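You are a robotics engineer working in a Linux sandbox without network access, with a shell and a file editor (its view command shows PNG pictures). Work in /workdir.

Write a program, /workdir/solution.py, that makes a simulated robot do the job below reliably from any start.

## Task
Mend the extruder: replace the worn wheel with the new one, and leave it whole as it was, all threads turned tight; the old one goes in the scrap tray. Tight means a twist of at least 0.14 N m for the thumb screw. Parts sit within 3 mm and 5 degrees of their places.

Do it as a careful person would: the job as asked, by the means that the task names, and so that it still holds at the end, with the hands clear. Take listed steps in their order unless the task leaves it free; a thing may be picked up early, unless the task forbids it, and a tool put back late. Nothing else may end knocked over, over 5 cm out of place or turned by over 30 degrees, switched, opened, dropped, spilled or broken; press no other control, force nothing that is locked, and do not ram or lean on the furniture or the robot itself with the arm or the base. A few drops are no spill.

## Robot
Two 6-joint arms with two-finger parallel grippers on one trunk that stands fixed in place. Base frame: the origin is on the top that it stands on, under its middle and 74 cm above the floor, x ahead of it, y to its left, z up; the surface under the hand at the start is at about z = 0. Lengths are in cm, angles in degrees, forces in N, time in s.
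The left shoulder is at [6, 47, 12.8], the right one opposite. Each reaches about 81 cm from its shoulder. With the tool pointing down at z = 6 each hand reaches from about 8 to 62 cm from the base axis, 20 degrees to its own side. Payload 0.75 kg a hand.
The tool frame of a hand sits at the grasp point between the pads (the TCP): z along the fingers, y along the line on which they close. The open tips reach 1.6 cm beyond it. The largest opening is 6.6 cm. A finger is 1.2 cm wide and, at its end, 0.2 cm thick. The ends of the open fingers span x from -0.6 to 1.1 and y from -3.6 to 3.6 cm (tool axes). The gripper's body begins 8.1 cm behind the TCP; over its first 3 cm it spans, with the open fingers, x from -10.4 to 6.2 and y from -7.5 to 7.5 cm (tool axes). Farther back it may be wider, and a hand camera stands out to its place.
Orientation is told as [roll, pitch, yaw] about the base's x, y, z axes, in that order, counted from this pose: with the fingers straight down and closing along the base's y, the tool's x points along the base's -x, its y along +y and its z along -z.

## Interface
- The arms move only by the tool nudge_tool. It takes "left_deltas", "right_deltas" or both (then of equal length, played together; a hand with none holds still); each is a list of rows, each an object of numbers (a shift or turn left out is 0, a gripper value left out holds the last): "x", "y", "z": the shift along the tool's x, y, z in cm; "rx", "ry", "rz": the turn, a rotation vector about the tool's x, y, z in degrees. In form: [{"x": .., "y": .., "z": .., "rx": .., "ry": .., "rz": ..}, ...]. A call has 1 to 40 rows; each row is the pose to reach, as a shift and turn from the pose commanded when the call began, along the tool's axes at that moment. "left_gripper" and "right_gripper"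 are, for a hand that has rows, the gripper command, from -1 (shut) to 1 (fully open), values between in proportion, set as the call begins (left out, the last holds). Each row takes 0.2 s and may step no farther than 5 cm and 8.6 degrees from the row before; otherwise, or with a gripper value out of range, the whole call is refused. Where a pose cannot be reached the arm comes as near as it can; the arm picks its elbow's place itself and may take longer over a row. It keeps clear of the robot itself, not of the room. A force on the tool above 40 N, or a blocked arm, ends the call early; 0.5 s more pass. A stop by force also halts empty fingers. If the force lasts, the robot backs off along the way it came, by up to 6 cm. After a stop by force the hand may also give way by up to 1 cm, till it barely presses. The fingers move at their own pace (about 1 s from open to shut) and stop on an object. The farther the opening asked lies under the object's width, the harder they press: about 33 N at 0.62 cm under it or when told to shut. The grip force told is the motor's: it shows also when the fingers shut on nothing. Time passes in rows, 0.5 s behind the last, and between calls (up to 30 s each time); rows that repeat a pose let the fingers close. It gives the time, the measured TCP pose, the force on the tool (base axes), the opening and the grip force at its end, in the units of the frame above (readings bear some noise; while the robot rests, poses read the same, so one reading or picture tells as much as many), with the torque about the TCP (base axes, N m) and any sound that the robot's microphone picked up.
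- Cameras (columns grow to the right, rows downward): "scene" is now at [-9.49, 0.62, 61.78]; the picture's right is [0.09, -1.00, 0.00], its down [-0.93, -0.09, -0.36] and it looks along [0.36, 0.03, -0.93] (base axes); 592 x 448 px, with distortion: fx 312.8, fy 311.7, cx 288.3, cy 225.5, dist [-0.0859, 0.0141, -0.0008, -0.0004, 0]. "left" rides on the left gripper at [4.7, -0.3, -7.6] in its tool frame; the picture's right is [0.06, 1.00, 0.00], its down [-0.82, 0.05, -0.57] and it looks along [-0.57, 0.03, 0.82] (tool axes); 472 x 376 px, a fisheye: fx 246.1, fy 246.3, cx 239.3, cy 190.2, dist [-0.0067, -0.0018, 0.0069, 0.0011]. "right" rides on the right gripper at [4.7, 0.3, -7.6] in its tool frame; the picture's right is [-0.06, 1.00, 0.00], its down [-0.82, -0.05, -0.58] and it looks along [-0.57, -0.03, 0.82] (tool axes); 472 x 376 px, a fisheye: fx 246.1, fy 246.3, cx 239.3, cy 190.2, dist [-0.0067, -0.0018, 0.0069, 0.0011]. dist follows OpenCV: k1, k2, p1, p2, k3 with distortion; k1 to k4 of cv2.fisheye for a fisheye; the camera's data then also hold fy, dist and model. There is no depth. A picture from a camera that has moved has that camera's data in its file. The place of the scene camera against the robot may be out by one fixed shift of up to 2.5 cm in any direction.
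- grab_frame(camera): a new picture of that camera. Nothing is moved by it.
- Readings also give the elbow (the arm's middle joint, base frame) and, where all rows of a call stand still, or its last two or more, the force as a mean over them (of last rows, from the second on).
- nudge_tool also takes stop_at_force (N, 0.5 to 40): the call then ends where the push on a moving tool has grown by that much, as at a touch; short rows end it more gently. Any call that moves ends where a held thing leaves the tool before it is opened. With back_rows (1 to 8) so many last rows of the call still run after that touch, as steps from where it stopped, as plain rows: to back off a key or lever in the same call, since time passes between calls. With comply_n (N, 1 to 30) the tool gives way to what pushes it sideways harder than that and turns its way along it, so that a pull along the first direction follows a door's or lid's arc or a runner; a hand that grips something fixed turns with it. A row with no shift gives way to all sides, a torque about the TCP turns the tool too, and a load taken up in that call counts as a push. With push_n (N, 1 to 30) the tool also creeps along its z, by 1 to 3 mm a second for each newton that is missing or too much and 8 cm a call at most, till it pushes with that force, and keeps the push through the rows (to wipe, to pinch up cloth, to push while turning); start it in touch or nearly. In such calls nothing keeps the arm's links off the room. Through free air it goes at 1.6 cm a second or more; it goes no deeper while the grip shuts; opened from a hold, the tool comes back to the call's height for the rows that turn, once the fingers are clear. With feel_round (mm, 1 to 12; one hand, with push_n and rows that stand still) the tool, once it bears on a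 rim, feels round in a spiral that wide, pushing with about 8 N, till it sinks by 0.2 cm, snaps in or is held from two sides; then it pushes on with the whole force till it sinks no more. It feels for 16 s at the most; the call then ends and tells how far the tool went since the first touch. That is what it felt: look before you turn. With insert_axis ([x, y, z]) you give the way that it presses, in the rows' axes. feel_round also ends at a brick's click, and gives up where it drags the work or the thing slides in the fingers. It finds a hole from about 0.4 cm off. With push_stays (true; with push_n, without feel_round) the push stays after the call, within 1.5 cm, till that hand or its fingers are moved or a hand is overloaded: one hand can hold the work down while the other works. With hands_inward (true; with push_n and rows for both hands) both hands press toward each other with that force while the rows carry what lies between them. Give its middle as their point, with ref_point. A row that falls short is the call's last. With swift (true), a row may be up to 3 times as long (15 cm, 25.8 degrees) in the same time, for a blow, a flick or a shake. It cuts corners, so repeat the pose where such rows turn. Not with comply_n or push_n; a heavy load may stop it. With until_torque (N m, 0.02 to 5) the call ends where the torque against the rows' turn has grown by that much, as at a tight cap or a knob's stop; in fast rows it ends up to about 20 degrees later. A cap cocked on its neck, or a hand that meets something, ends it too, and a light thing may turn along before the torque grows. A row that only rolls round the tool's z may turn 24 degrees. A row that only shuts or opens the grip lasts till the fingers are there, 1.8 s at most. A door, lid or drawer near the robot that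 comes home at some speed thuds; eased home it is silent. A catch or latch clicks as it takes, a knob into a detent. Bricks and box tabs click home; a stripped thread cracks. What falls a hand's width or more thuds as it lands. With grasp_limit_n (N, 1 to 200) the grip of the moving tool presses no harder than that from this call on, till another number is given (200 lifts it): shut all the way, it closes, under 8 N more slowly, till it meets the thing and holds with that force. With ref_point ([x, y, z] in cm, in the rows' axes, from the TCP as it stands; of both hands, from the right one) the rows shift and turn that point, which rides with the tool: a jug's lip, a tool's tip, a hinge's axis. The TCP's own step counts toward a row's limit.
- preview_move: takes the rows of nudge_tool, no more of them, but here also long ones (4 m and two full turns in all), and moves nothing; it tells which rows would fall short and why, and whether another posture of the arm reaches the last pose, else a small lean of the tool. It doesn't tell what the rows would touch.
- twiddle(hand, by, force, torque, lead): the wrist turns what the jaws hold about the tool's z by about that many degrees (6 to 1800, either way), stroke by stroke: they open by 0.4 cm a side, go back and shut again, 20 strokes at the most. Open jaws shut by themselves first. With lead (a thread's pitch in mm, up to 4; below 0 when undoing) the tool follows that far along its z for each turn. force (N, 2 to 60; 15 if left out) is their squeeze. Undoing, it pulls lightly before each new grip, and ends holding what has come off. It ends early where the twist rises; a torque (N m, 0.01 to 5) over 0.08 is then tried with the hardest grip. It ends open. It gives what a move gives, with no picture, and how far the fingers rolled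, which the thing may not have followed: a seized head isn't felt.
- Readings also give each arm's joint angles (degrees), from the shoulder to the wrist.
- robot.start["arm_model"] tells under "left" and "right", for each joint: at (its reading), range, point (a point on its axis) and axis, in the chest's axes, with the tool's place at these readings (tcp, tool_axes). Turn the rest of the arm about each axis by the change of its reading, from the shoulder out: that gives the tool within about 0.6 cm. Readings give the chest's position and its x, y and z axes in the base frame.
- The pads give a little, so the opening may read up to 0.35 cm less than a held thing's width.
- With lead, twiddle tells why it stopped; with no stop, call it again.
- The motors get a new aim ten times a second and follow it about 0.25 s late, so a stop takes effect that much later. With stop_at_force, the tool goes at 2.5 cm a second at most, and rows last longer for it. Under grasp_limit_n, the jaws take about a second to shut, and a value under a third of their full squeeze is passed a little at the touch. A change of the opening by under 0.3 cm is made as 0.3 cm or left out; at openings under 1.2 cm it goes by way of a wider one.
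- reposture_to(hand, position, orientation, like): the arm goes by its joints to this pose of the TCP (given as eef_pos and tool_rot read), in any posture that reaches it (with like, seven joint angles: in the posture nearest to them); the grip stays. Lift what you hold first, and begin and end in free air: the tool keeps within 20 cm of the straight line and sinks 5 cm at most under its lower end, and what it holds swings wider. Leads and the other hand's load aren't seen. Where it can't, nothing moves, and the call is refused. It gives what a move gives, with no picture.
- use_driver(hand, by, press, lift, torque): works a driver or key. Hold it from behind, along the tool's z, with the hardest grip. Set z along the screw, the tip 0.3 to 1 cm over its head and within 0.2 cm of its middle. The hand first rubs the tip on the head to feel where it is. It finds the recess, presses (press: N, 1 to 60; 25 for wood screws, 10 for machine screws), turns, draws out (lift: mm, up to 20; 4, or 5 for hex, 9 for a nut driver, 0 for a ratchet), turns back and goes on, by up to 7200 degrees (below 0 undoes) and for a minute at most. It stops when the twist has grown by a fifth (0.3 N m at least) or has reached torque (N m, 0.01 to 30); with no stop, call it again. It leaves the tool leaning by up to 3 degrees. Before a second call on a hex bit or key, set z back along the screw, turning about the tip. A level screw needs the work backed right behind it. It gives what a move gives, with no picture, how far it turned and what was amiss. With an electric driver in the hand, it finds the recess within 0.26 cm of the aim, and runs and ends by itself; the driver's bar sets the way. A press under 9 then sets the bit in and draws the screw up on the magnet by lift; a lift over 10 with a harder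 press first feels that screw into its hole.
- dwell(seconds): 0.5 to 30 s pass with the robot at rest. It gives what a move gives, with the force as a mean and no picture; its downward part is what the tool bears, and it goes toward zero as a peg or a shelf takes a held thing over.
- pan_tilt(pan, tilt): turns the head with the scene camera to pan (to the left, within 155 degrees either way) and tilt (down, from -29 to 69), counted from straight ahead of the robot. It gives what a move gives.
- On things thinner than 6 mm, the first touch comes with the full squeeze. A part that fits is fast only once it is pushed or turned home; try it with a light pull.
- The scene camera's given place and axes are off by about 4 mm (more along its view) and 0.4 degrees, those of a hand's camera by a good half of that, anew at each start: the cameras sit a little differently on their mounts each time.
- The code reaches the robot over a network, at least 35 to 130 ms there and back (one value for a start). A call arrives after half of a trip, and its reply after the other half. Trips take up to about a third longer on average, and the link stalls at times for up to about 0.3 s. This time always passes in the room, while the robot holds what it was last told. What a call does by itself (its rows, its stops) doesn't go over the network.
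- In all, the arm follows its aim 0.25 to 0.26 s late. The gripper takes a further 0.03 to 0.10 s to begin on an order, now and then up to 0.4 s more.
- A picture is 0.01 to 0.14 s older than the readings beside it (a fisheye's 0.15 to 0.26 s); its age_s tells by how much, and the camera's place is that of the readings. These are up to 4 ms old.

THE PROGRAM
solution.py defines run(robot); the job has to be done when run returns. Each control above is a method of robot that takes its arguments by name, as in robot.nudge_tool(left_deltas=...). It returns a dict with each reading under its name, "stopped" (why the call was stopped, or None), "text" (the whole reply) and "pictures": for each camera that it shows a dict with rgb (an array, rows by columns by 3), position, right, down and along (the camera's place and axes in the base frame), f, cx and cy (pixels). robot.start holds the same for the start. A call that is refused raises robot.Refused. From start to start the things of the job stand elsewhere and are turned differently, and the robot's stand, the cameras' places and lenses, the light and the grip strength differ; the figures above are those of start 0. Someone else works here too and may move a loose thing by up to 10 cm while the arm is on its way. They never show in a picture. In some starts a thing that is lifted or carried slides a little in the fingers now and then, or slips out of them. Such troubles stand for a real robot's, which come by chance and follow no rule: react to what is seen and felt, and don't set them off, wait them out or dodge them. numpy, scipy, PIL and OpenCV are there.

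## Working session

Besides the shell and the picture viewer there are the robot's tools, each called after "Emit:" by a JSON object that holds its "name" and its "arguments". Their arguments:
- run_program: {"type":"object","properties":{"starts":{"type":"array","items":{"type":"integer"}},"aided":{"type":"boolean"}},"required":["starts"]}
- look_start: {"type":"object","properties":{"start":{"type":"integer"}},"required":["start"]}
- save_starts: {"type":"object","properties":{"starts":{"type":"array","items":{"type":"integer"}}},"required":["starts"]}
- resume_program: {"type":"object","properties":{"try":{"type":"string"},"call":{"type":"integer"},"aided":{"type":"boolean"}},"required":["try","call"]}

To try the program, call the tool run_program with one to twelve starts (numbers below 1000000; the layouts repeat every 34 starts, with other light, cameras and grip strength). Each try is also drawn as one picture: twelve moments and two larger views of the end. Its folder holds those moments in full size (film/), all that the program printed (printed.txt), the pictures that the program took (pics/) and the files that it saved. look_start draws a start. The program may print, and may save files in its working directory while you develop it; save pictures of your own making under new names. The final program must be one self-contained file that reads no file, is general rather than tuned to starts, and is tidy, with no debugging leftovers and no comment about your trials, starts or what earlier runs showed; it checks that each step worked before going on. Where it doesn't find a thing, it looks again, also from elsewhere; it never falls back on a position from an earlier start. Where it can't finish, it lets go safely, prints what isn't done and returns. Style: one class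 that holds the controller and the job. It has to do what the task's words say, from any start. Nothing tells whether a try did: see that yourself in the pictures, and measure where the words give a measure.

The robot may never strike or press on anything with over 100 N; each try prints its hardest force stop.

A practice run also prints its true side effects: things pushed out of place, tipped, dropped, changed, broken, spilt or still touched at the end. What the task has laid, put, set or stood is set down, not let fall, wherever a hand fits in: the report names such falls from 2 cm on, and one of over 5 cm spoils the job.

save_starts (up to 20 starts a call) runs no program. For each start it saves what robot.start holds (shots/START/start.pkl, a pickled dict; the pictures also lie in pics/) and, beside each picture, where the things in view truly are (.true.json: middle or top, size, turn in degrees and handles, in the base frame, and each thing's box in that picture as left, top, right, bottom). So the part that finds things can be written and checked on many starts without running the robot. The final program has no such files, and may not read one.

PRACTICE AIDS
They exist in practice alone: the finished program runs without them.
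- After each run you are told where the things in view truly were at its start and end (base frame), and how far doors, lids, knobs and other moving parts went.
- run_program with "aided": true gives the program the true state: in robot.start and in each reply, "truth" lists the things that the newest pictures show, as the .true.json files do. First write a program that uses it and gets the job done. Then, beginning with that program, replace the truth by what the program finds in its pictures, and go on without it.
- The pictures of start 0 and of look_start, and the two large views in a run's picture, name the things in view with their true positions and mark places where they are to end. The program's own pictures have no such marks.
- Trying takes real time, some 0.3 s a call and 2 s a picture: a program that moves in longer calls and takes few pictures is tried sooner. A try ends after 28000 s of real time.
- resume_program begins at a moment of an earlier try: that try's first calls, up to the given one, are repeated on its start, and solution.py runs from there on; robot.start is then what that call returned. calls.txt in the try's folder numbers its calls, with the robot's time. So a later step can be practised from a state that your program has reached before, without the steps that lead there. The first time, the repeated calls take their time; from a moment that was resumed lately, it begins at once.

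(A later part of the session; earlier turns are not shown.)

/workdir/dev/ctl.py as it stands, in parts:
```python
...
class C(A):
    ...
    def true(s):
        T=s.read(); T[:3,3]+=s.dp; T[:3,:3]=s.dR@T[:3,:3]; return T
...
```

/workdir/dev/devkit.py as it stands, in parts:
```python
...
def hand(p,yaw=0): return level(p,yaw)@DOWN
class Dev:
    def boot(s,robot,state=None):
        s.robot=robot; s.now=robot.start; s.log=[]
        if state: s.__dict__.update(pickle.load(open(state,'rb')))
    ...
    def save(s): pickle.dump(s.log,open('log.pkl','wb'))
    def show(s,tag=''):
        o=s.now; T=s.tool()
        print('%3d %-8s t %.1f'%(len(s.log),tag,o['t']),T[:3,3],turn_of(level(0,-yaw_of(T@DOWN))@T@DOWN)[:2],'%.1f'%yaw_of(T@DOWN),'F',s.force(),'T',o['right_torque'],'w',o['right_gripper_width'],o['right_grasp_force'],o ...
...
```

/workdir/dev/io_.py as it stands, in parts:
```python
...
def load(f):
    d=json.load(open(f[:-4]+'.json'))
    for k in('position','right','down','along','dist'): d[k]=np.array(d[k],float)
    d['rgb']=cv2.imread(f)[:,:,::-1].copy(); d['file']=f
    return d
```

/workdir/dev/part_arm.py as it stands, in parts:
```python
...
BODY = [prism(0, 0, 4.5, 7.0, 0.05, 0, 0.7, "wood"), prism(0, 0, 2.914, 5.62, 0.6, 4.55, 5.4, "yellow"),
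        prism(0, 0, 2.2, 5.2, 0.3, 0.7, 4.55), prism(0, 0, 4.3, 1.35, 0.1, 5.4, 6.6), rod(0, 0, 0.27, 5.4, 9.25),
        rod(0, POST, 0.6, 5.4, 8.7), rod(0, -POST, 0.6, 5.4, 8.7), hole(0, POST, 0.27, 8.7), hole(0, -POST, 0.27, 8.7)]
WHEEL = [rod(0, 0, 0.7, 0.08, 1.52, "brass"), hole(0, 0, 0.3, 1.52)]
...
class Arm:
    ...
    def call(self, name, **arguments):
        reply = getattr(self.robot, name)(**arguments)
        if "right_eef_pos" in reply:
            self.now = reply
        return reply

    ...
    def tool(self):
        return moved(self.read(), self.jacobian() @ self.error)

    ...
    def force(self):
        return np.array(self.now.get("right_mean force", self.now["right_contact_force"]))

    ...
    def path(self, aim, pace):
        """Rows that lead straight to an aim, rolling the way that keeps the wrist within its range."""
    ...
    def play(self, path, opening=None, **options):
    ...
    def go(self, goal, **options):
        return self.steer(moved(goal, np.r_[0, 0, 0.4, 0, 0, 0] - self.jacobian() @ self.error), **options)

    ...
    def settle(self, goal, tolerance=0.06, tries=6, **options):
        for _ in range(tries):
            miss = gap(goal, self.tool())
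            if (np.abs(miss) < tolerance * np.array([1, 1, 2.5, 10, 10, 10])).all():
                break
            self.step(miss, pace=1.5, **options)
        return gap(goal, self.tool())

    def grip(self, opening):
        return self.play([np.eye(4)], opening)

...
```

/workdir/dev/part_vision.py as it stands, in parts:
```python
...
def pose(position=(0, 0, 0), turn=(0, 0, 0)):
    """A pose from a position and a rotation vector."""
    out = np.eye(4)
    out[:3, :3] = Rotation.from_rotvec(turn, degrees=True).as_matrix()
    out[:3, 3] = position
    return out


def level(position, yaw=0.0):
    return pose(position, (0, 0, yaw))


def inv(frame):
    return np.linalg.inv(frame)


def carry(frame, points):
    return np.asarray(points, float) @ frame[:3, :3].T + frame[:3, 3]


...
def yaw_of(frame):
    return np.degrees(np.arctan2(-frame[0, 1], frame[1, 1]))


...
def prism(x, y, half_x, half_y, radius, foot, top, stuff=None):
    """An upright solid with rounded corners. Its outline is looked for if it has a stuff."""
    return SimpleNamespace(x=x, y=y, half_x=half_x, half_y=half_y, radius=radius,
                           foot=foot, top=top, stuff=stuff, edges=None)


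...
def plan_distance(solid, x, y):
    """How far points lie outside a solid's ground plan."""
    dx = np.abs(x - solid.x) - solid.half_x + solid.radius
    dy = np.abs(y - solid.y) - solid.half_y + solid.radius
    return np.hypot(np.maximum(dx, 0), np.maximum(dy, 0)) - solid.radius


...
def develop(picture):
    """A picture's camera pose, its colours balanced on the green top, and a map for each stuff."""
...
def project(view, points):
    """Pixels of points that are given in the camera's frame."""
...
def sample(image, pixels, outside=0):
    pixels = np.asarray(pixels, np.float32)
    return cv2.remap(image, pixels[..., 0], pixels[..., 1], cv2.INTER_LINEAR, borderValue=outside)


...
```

```bash
cd /workdir; cat runs/023_start1/printed.txt
```

```text
[-0.03 -0.03  0.06 -0.21  0.25 -0.27]
  3 shut     t 624.9 [ 11.99 -10.54  11.05] [0.09 0.04] -125.2 F [-1.36 -3.78  2.53] T [0.07, -0.13, -0.01] w 1.84 32.5 
3 lag 0.8 T 0.08 [(167.0, 9.6)] [ 11.99 -10.54  11.05] [-2.4 -3.4  5.8] 1.84 []
6 lag 0.6 T 0.05 [(163.0, 9.6)] [ 11.99 -10.54  11.05] [-1.4 -4.7  3.3] 1.84 []
9 lag 0.8 T 0.11 [(161.0, 9.6)] [ 11.99 -10.54  11.05] [-1.  -4.5 10.7] 1.84 []
12 lag 0.9 T 0.07 [(158.0, 9.6)] [ 11.99 -10.55  11.05] [-0.8 -3.9 10.7] 1.84 []
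15 lag 0.8 T 0.14 [(155.0, 9.6)] [ 12.   -10.55  11.05] [-1.9 -5.   7.6] 1.84 []
18 lag 1.0 T 0.09 [(152.0, 9.6)] [ 12.   -10.55  11.05] [-1.8 -3.1  8.1] 1.84 []
21 lag 1.0 T 0.07 [(149.0, 9.6)] [ 12.   -10.55  11.05] [-2.9 -6.5  1.4] 1.84 []
24 lag 1.2 T 0.09 [(146.0, 9.6)] [ 12.   -10.55  11.05] [-1.2 -3.6  9.7] 1.84 []
27 lag 1.0 T 0.16 [(143.0, 9.6)] [ 12.   -10.56  11.05] [-1.9 -6.3  8.6] 1.84 []
30 lag 1.2 T 0.14 [(140.0, 9.6)] [ 12.   -10.56  11.05] [-1.7 -7.1  9.2] 1.84 []
33 lag 1.4 T 0.16 [(137.0, 9.6)] [ 12.   -10.56  11.04] [-0.9 -6.6  9.3] 1.84 []
36 lag 1.3 T 0.22 [(134.0, 9.6)] [ 12.   -10.57  11.04] [-1.9 -7.7  9.1] 1.84 []
39 lag 1.3 T 0.2 [(131.0, 9.6)] [ 12.   -10.57  11.04] [-2.4 -7.8  7.3] 1.84 []
42 lag 1.6 T 0.25 [(129.0, 9.6)] [ 12.   -10.57  11.04] [-2.7 -4.5  9.2] 1.84 []
45 lag 1.4 T 0.25 [(125.0, 9.6)] [ 12.   -10.57  11.04] [-1.  -4.  11.6] 1.84 []
48 lag 1.7 T 0.26 [(123.0, 9.6)] [ 12.01 -10.58  11.04] [-1.8 -4.1  9.2] 1.84 []
51 lag 1.7 T 0.24 [(120.0, 9.6)] [ 12.01 -10.58  11.04] [-1.7 -4.2 10.2] 1.84 []
54 lag 1.8 T 0.32 [(117.0, 9.6)] [ 12.01 -10.58  11.04] [-1.5 -4.3 11.2] 1.84 []
57 lag 1.8 T 0.31 [(114.0, 9.6)] [ 12.01 -10.58  11.04] [-1.6 -3.3  9.8] 1.84 []
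60 lag 1.7 T 0.18 [(111.0, 9.6)] [ 12.   -10.58  11.04] [-2.  -3.2  8.4] 1.84 []
63 lag 1.8 T 0.27 [(109.0, 9.6)] [ 11.99 -10.58  11.04] [-2.2 -5.4  6.8] 1.84 []
66 lag 1.5 T 0.26 [(106.0, 9.6)] [ 11.99 -10.57  11.04] [-1.7 -7.2  8.6] 1.84 []
69 lag 1.6 T 0.3 [(103.0, 9.6)] [ 11.98 -10.56  11.04] [-2.3 -7.3  9.2] 1.84 []
72 lag 1.6 T 0.3 [(101.0, 9.6)] [ 11.97 -10.57  11.04] [-2.  -6.7  8. ] 1.84 []
75 lag 1.7 T 0.28 [(99.0, 9.6)] [ 11.96 -10.57  11.04] [-2.5 -5.8  8.2] 1.84 []
78 lag 1.3 T 0.25 [(97.0, 9.6)] [ 11.94 -10.56  11.06] [-2.1 -7.4  8.7] 1.85 []
81 lag 1.4 T 0.22 [(94.0, 9.6)] [ 11.94 -10.55  11.06] [-2.3 -6.   7.1] 1.85 []
84 lag 1.6 T 0.23 [(92.0, 9.6)] [ 11.93 -10.55  11.06] [-3.3 -6.2  6.7] 1.85 []
87 lag 1.6 T 0.31 [(90.0, 9.6)] [ 11.93 -10.55  11.06] [-1.2 -5.1  8. ] 1.85 []
90 lag 1.6 T 0.25 [(87.0, 9.6)] [ 11.92 -10.54  11.06] [-2.7 -5.6  8.1] 1.85 []
93 lag 1.8 T 0.33 [(85.0, 9.6)] [ 11.92 -10.54  11.06] [-1.4 -2.5  9.5] 1.85 []
96 lag 1.7 T 0.25 [(82.0, 9.6)] [ 11.91 -10.53  11.06] [-0.8 -4.7  3.6] 1.85 []
99 lag 1.6 T 0.22 [(80.0, 9.6)] [ 11.91 -10.52  11.06] [-1.9 -4.5  3.4] 1.85 []
102 lag 1.4 T 0.28 [(78.0, 9.6)] [ 11.89 -10.5   11.06] [-0.8 -4.  10. ] 1.85 []
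105 lag 1.6 T 0.31 [(76.0, 9.6)] [ 11.88 -10.51  11.05] [-1.8 -4.4  3.9] 1.85 []
108 lag 1.5 T 0.3 [(73.0, 9.6)] [ 11.88 -10.49  11.05] [-1.4 -3.8  3.4] 1.85 []
111 lag 1.6 T 0.32 [(71.0, 9.6)] [ 11.88 -10.48  11.05] [-1.2 -3.6  4.8] 1.85 []
114 lag 1.6 T 0.27 [(68.0, 9.6)] [ 11.88 -10.48  11.05] [-1.4 -3.8  3.4] 1.85 []
117 lag 1.8 T 0.26 [(65.0, 9.6)] [ 11.89 -10.47  11.05] [-2.3 -5.4  3.7] 1.85 []
120 lag 1.7 T 0.3 [(62.0, 9.6)] [ 11.9  -10.48  11.04] [-1.6 -2.2  3.1] 1.85 []
123 lag 1.9 T 0.31 [(59.0, 9.6)] [ 11.9  -10.48  11.04] [-1.6 -1.2  3.3] 1.85 []
126 lag 1.8 T 0.34 [(56.0, 9.6)] [ 11.91 -10.47  11.04] [-1.9 -2.4  3.4] 1.85 []
129 lag 2.2 T 0.31 [(54.0, 9.6)] [ 11.91 -10.47  11.04] [-2.9 -2.8  4.3] 1.85 []
132 lag 1.9 T 0.29 [(51.0, 9.6)] [ 11.92 -10.47  11.04] [-0.2 -2.4  5.5] 1.85 []
135 lag 1.9 T 0.33 [(48.0, 9.6)] [ 11.93 -10.46  11.03] [-0.3 -2.1  3.6] 1.85 []
138 lag 1.9 T 0.35 [(45.0, 9.6)] [ 11.93 -10.46  11.03] [-1.7 -3.   4.9] 1.85 []
141 lag 2.0 T 0.29 [(42.0, 9.6)] [ 11.94 -10.46  11.04] [ 0.  -2.2  4.5] 1.85 []
144 lag 2.0 T 0.34 [(39.0, 9.6)] [ 11.95 -10.45  11.04] [-1.4 -1.5  4.3] 1.85 []
147 lag 2.0 T 0.32 [(36.0, 9.6)] [ 11.95 -10.45  11.04] [-1.9 -1.1  5.3] 1.85 []
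```

```bash
cd /workdir; cat > solution.py <<'EOF'
import sys,time; sys.path.insert(0,'/workdir/dev')
from part_arm import *
from devkit import *
class X(Dev,Arm):
    def __init__(s): pass
    def roll(a,angle,dz=0,step=20,rest=0,**k):
        n=int(np.ceil(abs(angle)/step)); p=[pose((0,0,dz*i/n),(0,0,angle*i/n)) for i in range(1,n+1)]
        return a.play(p+p[-1:]*rest,**k)
def run(robot):
  a=X(); a.boot(robot,'/workdir/runs/020_start1/state43.pkl')
  def yaw():
    o=a.call('grab_frame',camera='right'); return [(t['yaw']) for t in o['truth'] if 'thumb' in t['name'] and t['centre'][1]<-6]
  try:
    L=pickle.load(open('/workdir/runs/020_start1/log.pkl','rb'))
    a.aim=L[40]['cmd']
    for z,n in ((11.2,26),(11.2,16),(11.5,10),(11.15,30)):
        a.grip(3.2)
        a.go(hand((11.95,-10.6,z+.5),235))
        print(a.settle(hand((11.95,-10.6,z),235),tolerance=.03,tries=6)); a.grip(0); a.show('shut')
        q0=a.now['right_joint angles'][-1]
        for k in range(1,n):
            o=a.roll(4,step=4); T=o['right_torque'][2]
            print(4*k,'lag %.1f'%(q0+4*k-o['right_joint angles'][-1]),'T',T,yaw(),a.tool()[:3,3],a.force(),o['right_gripper_width'],[t for t in o['text'].split('\n') if not t.startswith(('left','chest','head','right_','t:','right joints'))])
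            if abs(a.force()[:2]).max()>15: break
  finally: a.save()
EOF
```

```text
(no output)
```

Emit:
{"name": "resume_program", "arguments": {"try": "020_start1", "call": 510, "aided": true}}

```text
start 1: the program ran to its end; ended at 730 s after 188 calls; force stops 0; side effects: ex screw1 is still touched; picture: runs/024_start1/film.png
truly, at the start (base frame, cm): new wheel middle [5.5, -21.0, 0.8], turned 63.0 degrees; reduction gear middle [12.0, -6.0, 7.8], turned -90.0 degrees; extruder bridge middle [12.0, -6.0, 9.1], turned -90.0 degrees; thumb screw middle [12.0, -1.4, 9.6], turned -90.0 degrees; thumb screw middle [12.0, -10.6, 9.6], turned -90.0 degrees; scrap top [16.5, 5.8, 0.4], turned 177.0 degrees; leaflet middle [42.1, -32.0, 13.3], turned 90.0 degrees; screw block middle [18.0, -24.0, 0.9], turned -90.0 degrees; leaflet middle [41.5, 16.1, 13.3], turned -84.0 degrees
truly, at the end (base frame, cm): reduction gear middle [12.0, -6.0, 7.8], turned -76.0 degrees; extruder bridge middle [12.0, -6.0, 9.1], turned -90.0 degrees; thumb screw middle [12.0, -1.4, 9.9], turned -151.0 degrees; thumb screw middle [12.0, -10.6, 9.6], turned 115.0 degrees; worn wheel middle [15.9, 5.8, 1.2], turned -92.0 degrees; scrap top [16.5, 5.8, 0.4], turned 177.0 degrees; screw block middle [18.0, -24.0, 0.9], turned -90.0 degrees; scrap tray middle [16.5, 5.8, 1.3], turned 177.0 degrees; leaflet middle [41.5, 16.1, 13.3], turned -84.0 degrees; leaflet middle [42.1, -32.0, 13.3], turned 90.0 degrees

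28 lag 0.4 T 0.18 [122.0] [ 11.86 -10.62  11.6 ] [ 0.4  0.8 -1.8] 1.84 []
32 lag 0.5 T 0.16 [122.0] [ 11.84 -10.64  11.61] [ 0.6  0.1 -0.6] 1.85 []
36 lag 0.9 T 0.24 [122.0] [ 11.85 -10.62  11.62] [ 0.  -0.5 -5.4] 1.85 []
[ 0.04  0.03 -0.04  0.02  0.1  -0.03]
130 shut     t 703.8 [ 11.94 -10.66  11.12] [0.09 0.14] -125.0 F [1.06 3.43 1.81] T [-0.11, 0.05, -0.02] w 1.85 33.2 
4 lag 1.2 T 0.25 [122.0] [ 11.93 -10.66  11.12] [0.2 3.1 0.1] 1.84 []
8 lag 0.8 T 0.19 [122.0] [ 11.91 -10.68  11.12] [2.  0.5 0. ] 1.84 []
12 lag 1.1 T 0.25 [121.0] [ 11.9  -10.69  11.12] [0.  0.8 0.5] 1.85 []
16 lag 1.6 T 0.28 [121.0] [ 11.85 -10.67  11.16] [-0.2  2.4 -0.4] 1.85 []
20 lag 1.8 T 0.38 [121.0] [ 11.84 -10.67  11.16] [ 0.7  0.2 -1.1] 1.85 []
24 lag 1.3 T 0.32 [120.0] [ 11.83 -10.67  11.17] [-0.4  1.   0.2] 1.84 []
28 lag 1.2 T 0.28 [120.0] [ 11.82 -10.67  11.17] [ 0.2  1.3 -0.3] 1.84 []
32 lag 1.0 T 0.21 [120.0] [ 11.8  -10.67  11.17] [-0.4  4.8 -0.4] 1.84 []
36 lag 1.4 T 0.25 [120.0] [ 11.78 -10.67  11.14] [-1.   2.4 -0.6] 1.85 []
40 lag 1.7 T 0.34 [119.0] [ 11.77 -10.66  11.14] [-0.7  2.5  1. ] 1.85 []
44 lag 1.8 T 0.36 [119.0] [ 11.74 -10.66  11.14] [-1.1  3.2  0.1] 1.85 []
48 lag 1.5 T 0.31 [119.0] [ 11.73 -10.64  11.14] [-1.2  4.4  0. ] 1.84 []
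52 lag 1.2 T 0.29 [118.0] [ 11.72 -10.61  11.14] [-0.6  4.1 -0.3] 1.85 []
56 lag 1.2 T 0.24 [118.0] [ 11.72 -10.6   11.14] [ 0.3  4.2 -0.8] 1.84 []
60 lag 1.3 T 0.26 [118.0] [ 11.68 -10.57  11.14] [-1.2  4.1  0.4] 1.85 []
64 lag 1.5 T 0.35 [118.0] [ 11.66 -10.55  11.14] [-0.5  4.3  2.3] 1.85 []
68 lag 1.8 T 0.35 [117.0] [ 11.64 -10.53  11.14] [-0.8  9.5 -4.5] 1.85 []
72 lag 1.7 T 0.32 [117.0] [ 11.64 -10.51  11.15] [-1.2  7.3 -2.5] 1.84 []
76 lag 1.2 T 0.31 [117.0] [ 11.64 -10.5   11.17] [-0.3  7.4 -1.3] 1.85 []
80 lag 1.3 T 0.23 [117.0] [ 11.68 -10.49  11.17] [-1.2  3.3 -0.9] 1.84 []
84 lag 1.2 T 0.3 [117.0] [ 11.72 -10.46  11.18] [0.6 6.1 0.6] 1.85 []
88 lag 1.3 T 0.29 [116.0] [ 11.73 -10.44  11.19] [ 0.8  6.3 -0.6] 1.85 []
92 lag 1.8 T 0.37 [116.0] [ 11.75 -10.43  11.19] [0.9 7.8 0. ] 1.85 []
96 lag 1.5 T 0.27 [116.0] [ 11.79 -10.48  11.18] [ 1.   3.7 -0.1] 1.84 []
100 lag 0.8 T 0.25 [115.0] [ 11.84 -10.5   11.18] [ 1.9  3.3 -0.5] 1.85 []
104 lag 0.8 T 0.19 [115.0] [ 11.85 -10.53  11.2 ] [0.5 2.4 0.5] 1.84 []
108 lag 1.0 T 0.23 [115.0] [ 11.87 -10.54  11.2 ] [2.  5.5 1.3] 1.85 []
112 lag 1.6 T 0.33 [115.0] [ 11.89 -10.55  11.19] [0.3 3.6 1.7] 1.85 []
116 lag 1.8 T 0.35 [115.0] [ 11.94 -10.57  11.17] [1.  3.6 1.8] 1.85 []
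```

```bash
cd /workdir; head -52 runs/024_start1/printed.txt
```

```text
[ 0.01  0.02  0.06  0.18 -0.01  0.08]
  7 shut     t 628.7 [ 11.94 -10.61  11.21] [-0.1  -0.16] -125.2 F [ 0.49  2.88 -0.43] T [-0.17, -0.04, -0.02] w 1.85 32.9 
4 lag 0.6 T 0.06 [165.0] [ 11.94 -10.61  11.21] [ 0.3  3.9 -5.9] 1.85 []
8 lag 0.6 T 0.09 [161.0] [ 11.93 -10.61  11.21] [-0.4  3.7 -5. ] 1.85 []
12 lag 0.6 T 0.05 [157.0] [ 11.93 -10.61  11.21] [-0.9  1.2 -7.3] 1.85 []
16 lag 0.7 T 0.1 [153.0] [ 11.93 -10.6   11.21] [ 0.3  3.6 -2.3] 1.85 []
20 lag 0.7 T 0.16 [149.0] [ 11.92 -10.6   11.2 ] [ 0.8  1.8 -3.2] 1.85 []
24 lag 0.6 T 0.18 [146.0] [ 11.92 -10.59  11.2 ] [ 0.2  0.6 -2.1] 1.85 []
28 lag 1.1 T 0.25 [143.0] [ 11.91 -10.6   11.2 ] [-0.2  0.5 -2.1] 1.85 []
32 lag 1.0 T 0.15 [142.0] [ 11.92 -10.6   11.21] [-0.6  0.5 -2.1] 1.84 []
36 lag 1.0 T 0.22 [142.0] [ 11.9  -10.59  11.23] [-0.7  1.6 -1.3] 1.85 []
40 lag 1.5 T 0.23 [140.0] [ 11.89 -10.59  11.23] [ 0.4  2.6 -2.4] 1.84 []
44 lag 1.2 T 0.31 [138.0] [ 11.87 -10.61  11.24] [ 0.7  2.6 -0.5] 1.85 []
48 lag 1.3 T 0.29 [135.0] [ 11.86 -10.6   11.24] [ 0.9  2.7 -1.1] 1.85 []
52 lag 1.2 T 0.31 [133.0] [ 11.84 -10.6   11.24] [-0.9  3.9  0.4] 1.85 []
56 lag 1.6 T 0.33 [132.0] [ 11.84 -10.6   11.25] [-0.2  2.5 -0.5] 1.84 []
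60 lag 1.1 T 0.19 [132.0] [ 11.84 -10.58  11.26] [-1.3  3.2 -0.2] 1.85 []
64 lag 0.7 T 0.18 [132.0] [ 11.88 -10.59  11.26] [ 0.4  0.3 -1. ] 1.84 []
68 lag 1.0 T 0.18 [131.0] [ 11.86 -10.58  11.27] [ 0.9  2.1 -4.2] 1.85 []
72 lag 1.1 T 0.26 [131.0] [ 11.87 -10.57  11.27] [-1.4  1.3 -5. ] 1.85 []
76 lag 1.3 T 0.34 [131.0] [ 11.86 -10.56  11.28] [ 1.2  2.7 -1.5] 1.85 []
80 lag 1.3 T 0.3 [130.0] [ 11.84 -10.56  11.29] [ 0.3  3.7 -3.8] 1.84 []
84 lag 1.3 T 0.22 [130.0] [ 11.85 -10.54  11.31] [ 0.   1.  -4.2] 1.85 []
88 lag 0.8 T 0.12 [129.0] [ 11.89 -10.56  11.32] [ 0.1  1.3 -6.3] 1.84 []
92 lag 0.9 T 0.21 [129.0] [ 11.89 -10.54  11.33] [-0.5  1.9  0.4] 1.85 []
96 lag 0.8 T 0.17 [129.0] [ 11.93 -10.55  11.32] [-0.6  0.  -1.1] 1.84 []
100 lag 1.5 T 0.29 [129.0] [ 11.94 -10.55  11.32] [-0.8  0.4  0.2] 1.85 []
[-0.06  0.04  0.04 -0.01  0.24  0.06]
 66 shut     t 663.1 [ 11.96 -10.6   11.17] [0.08 0.25] -125.1 F [-0.38  1.02 -0.76] T [-0.05, 0.0, -0.03] w 1.84 33.2 
4 lag 0.9 T 0.16 [128.0] [ 11.96 -10.59  11.19] [-1.4 -0.4 -1.2] 1.85 []
8 lag 1.5 T 0.22 [128.0] [ 11.93 -10.62  11.19] [-1.  -0.4 -4.4] 1.85 []
12 lag 1.8 T 0.32 [128.0] [ 11.92 -10.62  11.2 ] [-1.4  0.1 -1.4] 1.85 []
16 lag 1.7 T 0.28 [127.0] [ 11.93 -10.62  11.2 ] [-1.8  0.4 -1. ] 1.84 []
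20 lag 1.5 T 0.25 [127.0] [ 11.92 -10.61  11.21] [-1.1  0.5 -1.8] 1.85 []
24 lag 1.2 T 0.17 [126.0] [ 11.93 -10.61  11.22] [-1.  -0.4 -1.1] 1.84 []
28 lag 1.0 T 0.21 [126.0] [ 11.92 -10.6   11.23] [-2.3  0.5 -1.1] 1.85 []
32 lag 1.5 T 0.2 [126.0] [ 11.92 -10.6   11.24] [-1.3 -0.4 -2. ] 1.85 []
36 lag 1.7 T 0.29 [126.0] [ 11.94 -10.6   11.23] [-1.7 -0.7 -2.3] 1.85 []
40 lag 1.4 T 0.29 [125.0] [ 11.95 -10.6   11.25] [-0.7 -0.2 -0.1] 1.84 []
44 lag 1.6 T 0.25 [125.0] [ 11.92 -10.6   11.24] [-1.1  0.9 -3.4] 1.85 []
48 lag 1.0 T 0.22 [125.0] [ 11.93 -10.6   11.26] [-0.9  2.1  1. ] 1.84 []
52 lag 1.1 T 0.22 [124.0] [ 11.92 -10.6   11.26] [ 0.   2.8 -1.6] 1.85 []
56 lag 1.1 T 0.21 [124.0] [ 11.92 -10.59  11.27] [-0.5  4.5 -0.3] 1.85 []
60 lag 1.5 T 0.26 [124.0] [ 11.92 -10.59  11.27] [-0.1  3.  -0.4] 1.85 []
[ 0.01 -0.03 -0.02 -0.29 -0.03 -0.1 ]
103 shut     t 685.1 [ 11.95 -10.62  11.55] [-0.09  0.03] -124.9 F [ 0.59  0.8  -4.72] T [0.09, 0.05, -0.01] w 1.85 32.8 
4 lag 0.5 T 0.13 [124.0] [ 11.94 -10.63  11.56] [-0.2  0.2 -4.1] 1.84 []
8 lag 0.2 T 0.16 [124.0] [ 11.93 -10.64  11.57] [-0.2  0.  -3. ] 1.85 []
12 lag 0.6 T 0.21 [123.0] [ 11.92 -10.65  11.58] [ 0.2  1.4 -8.6] 1.85 []
16 lag 1.1 T 0.3 [123.0] [ 11.91 -10.65  11.59] [ 0.4 -0.6 -1.2] 1.85 []
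20 lag 1.1 T 0.3 [123.0] [ 11.85 -10.65  11.58] [-0.2  0.1 -3.9] 1.84 []
24 lag 0.8 T 0.2 [122.0] [ 11.86 -10.65  11.59] [-1.2 -0.7 -0.5] 1.85 []
```

```bash
cd /workdir; cat > dev/part_find.py <<'EOF'
from part_vision import *

CELL = 0.2
GRID = np.stack(np.meshgrid(np.arange(-14, 46, CELL), np.arange(-42, 36, CELL), indexing="ij"), -1)


def from_above(view, image, height):
    """A map of a picture as it lies on a level plane of the base frame."""
    points = carry(inv(view.camera), np.insert(GRID, 2, height, axis=2).reshape(-1, 3))
    return sample(image * (1 - view.blind), project(view, points).reshape(GRID.shape))


def band_mean(plan, solid, yaw, inner, outer):
    """For each place, the mean of a plan over a band round a solid that stands there."""
    n = int((np.hypot(solid.half_x, solid.half_y) + outer) / CELL) + 1
    x, y = np.mgrid[-n:n + 1, -n:n + 1] * CELL
    c, s = np.cos(np.radians(yaw)), np.sin(np.radians(yaw))
    distance = plan_distance(solid, c * x + s * y, c * y - s * x)
    kernel = np.float32((distance > inner) & (distance <= outer))
    return cv2.filter2D(plan, -1, kernel / kernel.sum(), borderType=cv2.BORDER_CONSTANT)


def spot(view, model, allowed=1.0):
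    """Where on the green top a model's stuffs show best: its pose and a score from 0 to 1."""
    faces = [solid for solid in model if solid.stuff and solid.top > solid.foot]
    plans = [from_above(view, view.maps[s.stuff], max(s.top - 0.6, s.foot)) for s in faces]
    green = from_above(view, view.maps["green"], 0)
    best = SimpleNamespace(frame=None, score=0.0)
    for yaw in [0] if faces[0].radius == faces[0].half_y else range(-90, 90, 5):
        score = allowed * band_mean(green, faces[0], yaw, 0.6, 2.0) ** 0.5
        for solid, plan in zip(faces, plans):
            contrast = band_mean(plan, solid, yaw, -9, 0) - 1.5 * band_mean(plan, solid, yaw, 0.5, 1.2)
            score = score * np.maximum(contrast, 0) ** (1 / len(faces))
        score = np.nan_to_num(score)
        if score.max() > best.score:
            best = SimpleNamespace(frame=level((*GRID.reshape(-1, 2)[score.argmax()], 0), yaw), score=score.max())
    return best
EOF
cat > dev/t11.py <<'EOF'
import sys,json,glob,pickle,time,warnings; warnings.simplefilter('ignore')
from part_find import *
from part_arm import *
np.set_printoptions(precision=1,suppress=True,linewidth=170)
WHOLE=BODY+[prism(0,0,1.2,5.6,.6,8.7,9.5,'purple')]
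TRAY=[prism(0,0,4.5,6,1,0,2.5,'red')]
for s in range(34):
    st=pickle.load(open(f'/workdir/shots/{s}/start.pkl','rb'))
    tr=json.load(open(glob.glob(f'/workdir/shots/{s}/pics/*scene*.true.json')[0]))['things']
    g=lambda n:next((t for t in tr if t['name']==n),None)
    v=develop(st['pictures']['scene'])
    t=time.time(); e=spot(v,WHOLE); y=spot(v,TRAY)
    allowed=np.ones(GRID.shape[:2],np.float32)
    if e.frame is not None:
        p=carry(inv(e.frame),np.insert(GRID,2,0,axis=2)); allowed=np.float32(plan_distance(BODY[0],p[...,0],p[...,1])>.3)
    w=spot(v,WHEEL,allowed)
    a2=allowed*(np.linalg.norm(GRID-w.frame[:2,3],axis=2)>2.5) if w.frame is not None else allowed
    w2=spot(v,WHEEL,a2)
    f=lambda r,c:'%s y%4.0f s%.2f'%(r.frame[:2,3]-c[:2],yaw_of(r.frame),r.score) if r.frame is not None and c is not None else str(r.score)
    print(s,st['head pan, tilt'],'E',f(e,np.array([12,-6])),'| T',f(y,np.array((g('scrap') or {'top':[99,99]})['top'])),'| W',f(w,np.array((g('new wheel') or {'centre':[99,99]})['centre'])),'| W2',f(w2,np.zeros(2)),'%.1fs'%(time.time()-t))
EOF
cd dev; python3 t11.py
```

```text
0 [5.3, 68.8] E [1.  1.8] y  -0 s0.43 | T [1.2 2.4] y  -0 s0.78 | W [0.9 1.4] y  -0 s0.75 | W2 [ 17.2 -18.4] y  -0 s0.24 2.1s
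1 [2.3, 68.8] E [-0.2 -1.2] y  -0 s0.36 | T [-0.1 -1. ] y  85 s0.71 | W [-0.7 -1.2] y  -0 s0.60 | W2 [ 16.  -21.2] y  -0 s0.24 2.0s
2 [15.8, 68.8] E [0.2 1.6] y  -0 s0.42 | T [0.4 2. ] y  -0 s0.79 | W [0.2 1.6] y  -0 s0.53 | W2 [ 17.  -18.2] y  -0 s0.28 2.0s
3 [24.6, 67.4] E [ 1.  -0.4] y  -0 s0.45 | T [1.2 0. ] y  -0 s0.83 | W [ 1.  -0.3] y  -0 s0.89 | W2 [ 17.8 -19.8] y  -0 s0.28 2.0s
4 [-5.5, 64.0] E [ 0.2 -1.6] y  -0 s0.43 | T [ 0.6 -1.2] y  -0 s0.81 | W [-0.3 -1.8] y  -0 s0.77 | W2 [ 16.8 -21.4] y  -0 s0.20 1.9s
5 [3.8, 60.9] E [-0.   1.2] y  -0 s0.44 | T [0.4 1.6] y  -0 s0.83 | W [-0.1  1.4] y  -0 s0.87 | W2 [ 18.4 -18.2] y  -0 s0.14 1.9s
6 [7.6, 63.6] E [ 1.  -0.2] y  -0 s0.45 | T [1. 0.] y  -0 s0.86 | W [ 1.  -0.2] y  -0 s0.80 | W2 [ 17.6 -19.6] y  -0 s0.30 1.9s
7 [30.6, 68.8] E [-0.2 -0.2] y  -0 s0.36 | T [-0.   0.2] y  -0 s0.80 | W [0.3 0.1] y  -0 s0.50 | W2 [ 16.4 -20. ] y  -0 s0.36 1.9s
8 [2.3, 68.3] E [2.2 0.6] y  -0 s0.46 | T [2.2 1. ] y  -0 s0.83 | W [2.2 0.8] y  -0 s0.91 | W2 [ 18.8 -18.8] y  -0 s0.25 1.9s
9 [0.1, 68.8] E [-0.8  0.4] y  -0 s0.43 | T [-0.8  1. ] y  -0 s0.78 | W [-1.2  0.3] y  -0 s0.97 | W2 [ 16.  -19.2] y  -0 s0.21 1.9s
10 [-10.2, 68.8] E [1.8 0. ] y  -0 s0.43 | T [2.  0.2] y  -0 s0.81 | W [ 2.1 -0.2] y  -0 s0.85 | W2 [ 18.6 -19.8] y  -0 s0.11 1.9s
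11 [10.6, 67.3] E [1.  0.2] y  -0 s0.41 | T [1.2 0.8] y  -0 s0.82 | W [0.9 0. ] y  -0 s0.43 | W2 [ 17. -20.] y  -0 s0.26 1.9s
12 [11.8, 62.0] E [0.6 1.4] y  -0 s0.41 | T [0.6 2. ] y  -0 s0.76 | W [0.7 1.7] y  -0 s0.79 | W2 [ 17.2 -18.4] y  -0 s0.17 2.0s
13 [29.7, 65.2] E [1.6 0.2] y  -0 s0.43 | T [1.8 0.4] y  -0 s0.81 | W [1.9 0.3] y  -0 s0.91 | W2 [ 18.  -19.6] y  -0 s0.32 2.0s
14 [-10.2, 62.1] E [-1.  -0.8] y  -0 s0.43 | T [-0.8 -0.4] y  -0 s0.83 | W [-0.6 -0.6] y  -0 s0.92 | W2 [ 15.8 -20.6] y  -0 s0.22 2.0s
15 [11.8, 65.3] E [ 1.  -0.4] y  -0 s0.44 | T [1.2 0. ] y  -0 s0.82 | W [ 1.1 -0.4] y  -0 s0.80 | W2 [ 17.6 -20. ] y  -0 s0.28 2.0s
16 [25.6, 60.9] E [-1.   0.2] y  -0 s0.43 | T [-0.8  0.8] y  -0 s0.83 | W [-0.9  0.4] y  -0 s0.58 | W2 [ 15.6 -19.8] y  -0 s0.32 2.0s
17 [-17.4, 64.0] E [-0.6  0.6] y  -0 s0.38 | T [-0.4  1.2] y  -0 s0.79 | W [-0.6  0.2] y  -0 s0.52 | W2 [ 18.4 -19. ] y  -0 s0.15 1.9s
18 [24.8, 58.8] E [-1.   0.8] y  -0 s0.44 | T [-0.8  1.2] y  -0 s0.86 | W [-0.7  0.6] y  -0 s0.95 | W2 [ 15.6 -18.8] y  -0 s0.24 2.0s
19 [7.7, 65.5] E [-0.4  0.2] y  -0 s0.43 | T [-0.4  0.6] y  -0 s0.83 | W [-0.5 -0.3] y  -0 s0.94 | W2 [ 16.4 -19.6] y  -0 s0.28 2.0s
20 [9.4, 59.2] E [-0.6 -1.2] y  -0 s0.44 | T [-0.4 -0.8] y  -0 s0.85 | W [-0.6 -1. ] y  -0 s0.93 | W2 [ 16. -21.] y  -0 s0.18 2.0s
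21 [1.4, 67.3] E [1.8 0.2] y  -0 s0.43 | T [2.  0.6] y  -0 s0.77 | W [1.2 0.2] y  -0 s0.77 | W2 [ 18.4 -19.6] y  -0 s0.27 2.0s
22 [-1.6, 64.8] E [-1.   0.4] y  -0 s0.44 | T [-0.8  0.8] y  -0 s0.83 | W [-0.5  0.5] y  -0 s0.86 | W2 [ 15.8 -19.2] y  -0 s0.18 2.0s
23 [16.3, 57.8] E [ 0.2 -1.2] y  -0 s0.44 | T [ 0.4 -0.6] y  -0 s0.80 | W [ 0.3 -1. ] y  -0 s0.81 | W2 [ 16.8 -21.2] y  -0 s0.28 2.0s
24 [-5.6, 61.7] E [-0.6  1.6] y  -0 s0.43 | T [-0.6  2. ] y  -0 s0.82 | W [-0.6  1.7] y  -0 s0.65 | W2 [ 15.6 -18.4] y  -0 s0.07 1.9s
25 [15.6, 60.2] E [-1.2  0.8] y  -0 s0.46 | T [-1.  1.] y  -0 s0.86 | W [-1.   0.8] y  -0 s0.88 | W2 [ 15.  -18.8] y  -0 s0.20 2.0s
26 [18.4, 55.9] E [-0.6  0. ] y  -0 s0.44 | T [-0.4  0.4] y  -0 s0.84 | W [-0.5  0.2] y  -0 s0.77 | W2 [ 16.  -19.6] y  -0 s0.25 1.9s
27 [-16.4, 63.6] E [ 1.8 -0.2] y  -0 s0.41 | T [2.  0.2] y  -0 s0.82 | W [1.9 0. ] y  -0 s0.95 | W2 [ 18.6 -19.8] y  -0 s0.18 1.9s
28 [10.1, 64.0] E [ 0.8 -1.2] y  -0 s0.44 | T [ 0.8 -0.6] y  -0 s0.82 | W [ 0.8 -0.9] y  -0 s0.83 | W2 [ 17.6 -20.8] y  -0 s0.18 1.9s
29 [4.6, 68.8] E [2.2 0. ] y  -0 s0.43 | T [2.  0.6] y  -0 s0.76 | W [2.4 0. ] y  -0 s0.77 | W2 [ 19.  -19.6] y  -0 s0.21 2.0s
30 [27.5, 68.8] E [ 0.8 -0.8] y  -0 s0.41 | T [ 1.  -0.6] y  -0 s0.80 | W [ 0.8 -0.7] y  -0 s0.87 | W2 [ 17.2 -20.4] y  -0 s0.24 2.0s
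31 [-32.1, 62.1] E [ 0.2 -1.6] y  -0 s0.35 | T [ 0.6 -1.3] y -15 s0.67 | W [-0.  -2.4] y  -0 s0.92 | W2 [ 16.6 -21.8] y  -0 s0.34 1.9s
32 [-8.4, 68.8] E [ 1.4 -1. ] y  -0 s0.45 | T [ 1.4 -0.6] y  -0 s0.82 | W [ 1.2 -1.1] y  -0 s0.53 | W2 [ 17.6 -21. ] y  -0 s0.26 2.0s
33 [28.5, 68.8] E [-0.   1.4] y  -0 s0.41 | T [0.2 2. ] y  -0 s0.77 | W [-0.2  1.3] y  -0 s0.88 | W2 [ 16.6 -18.4] y  -0 s0.29 2.0s
```

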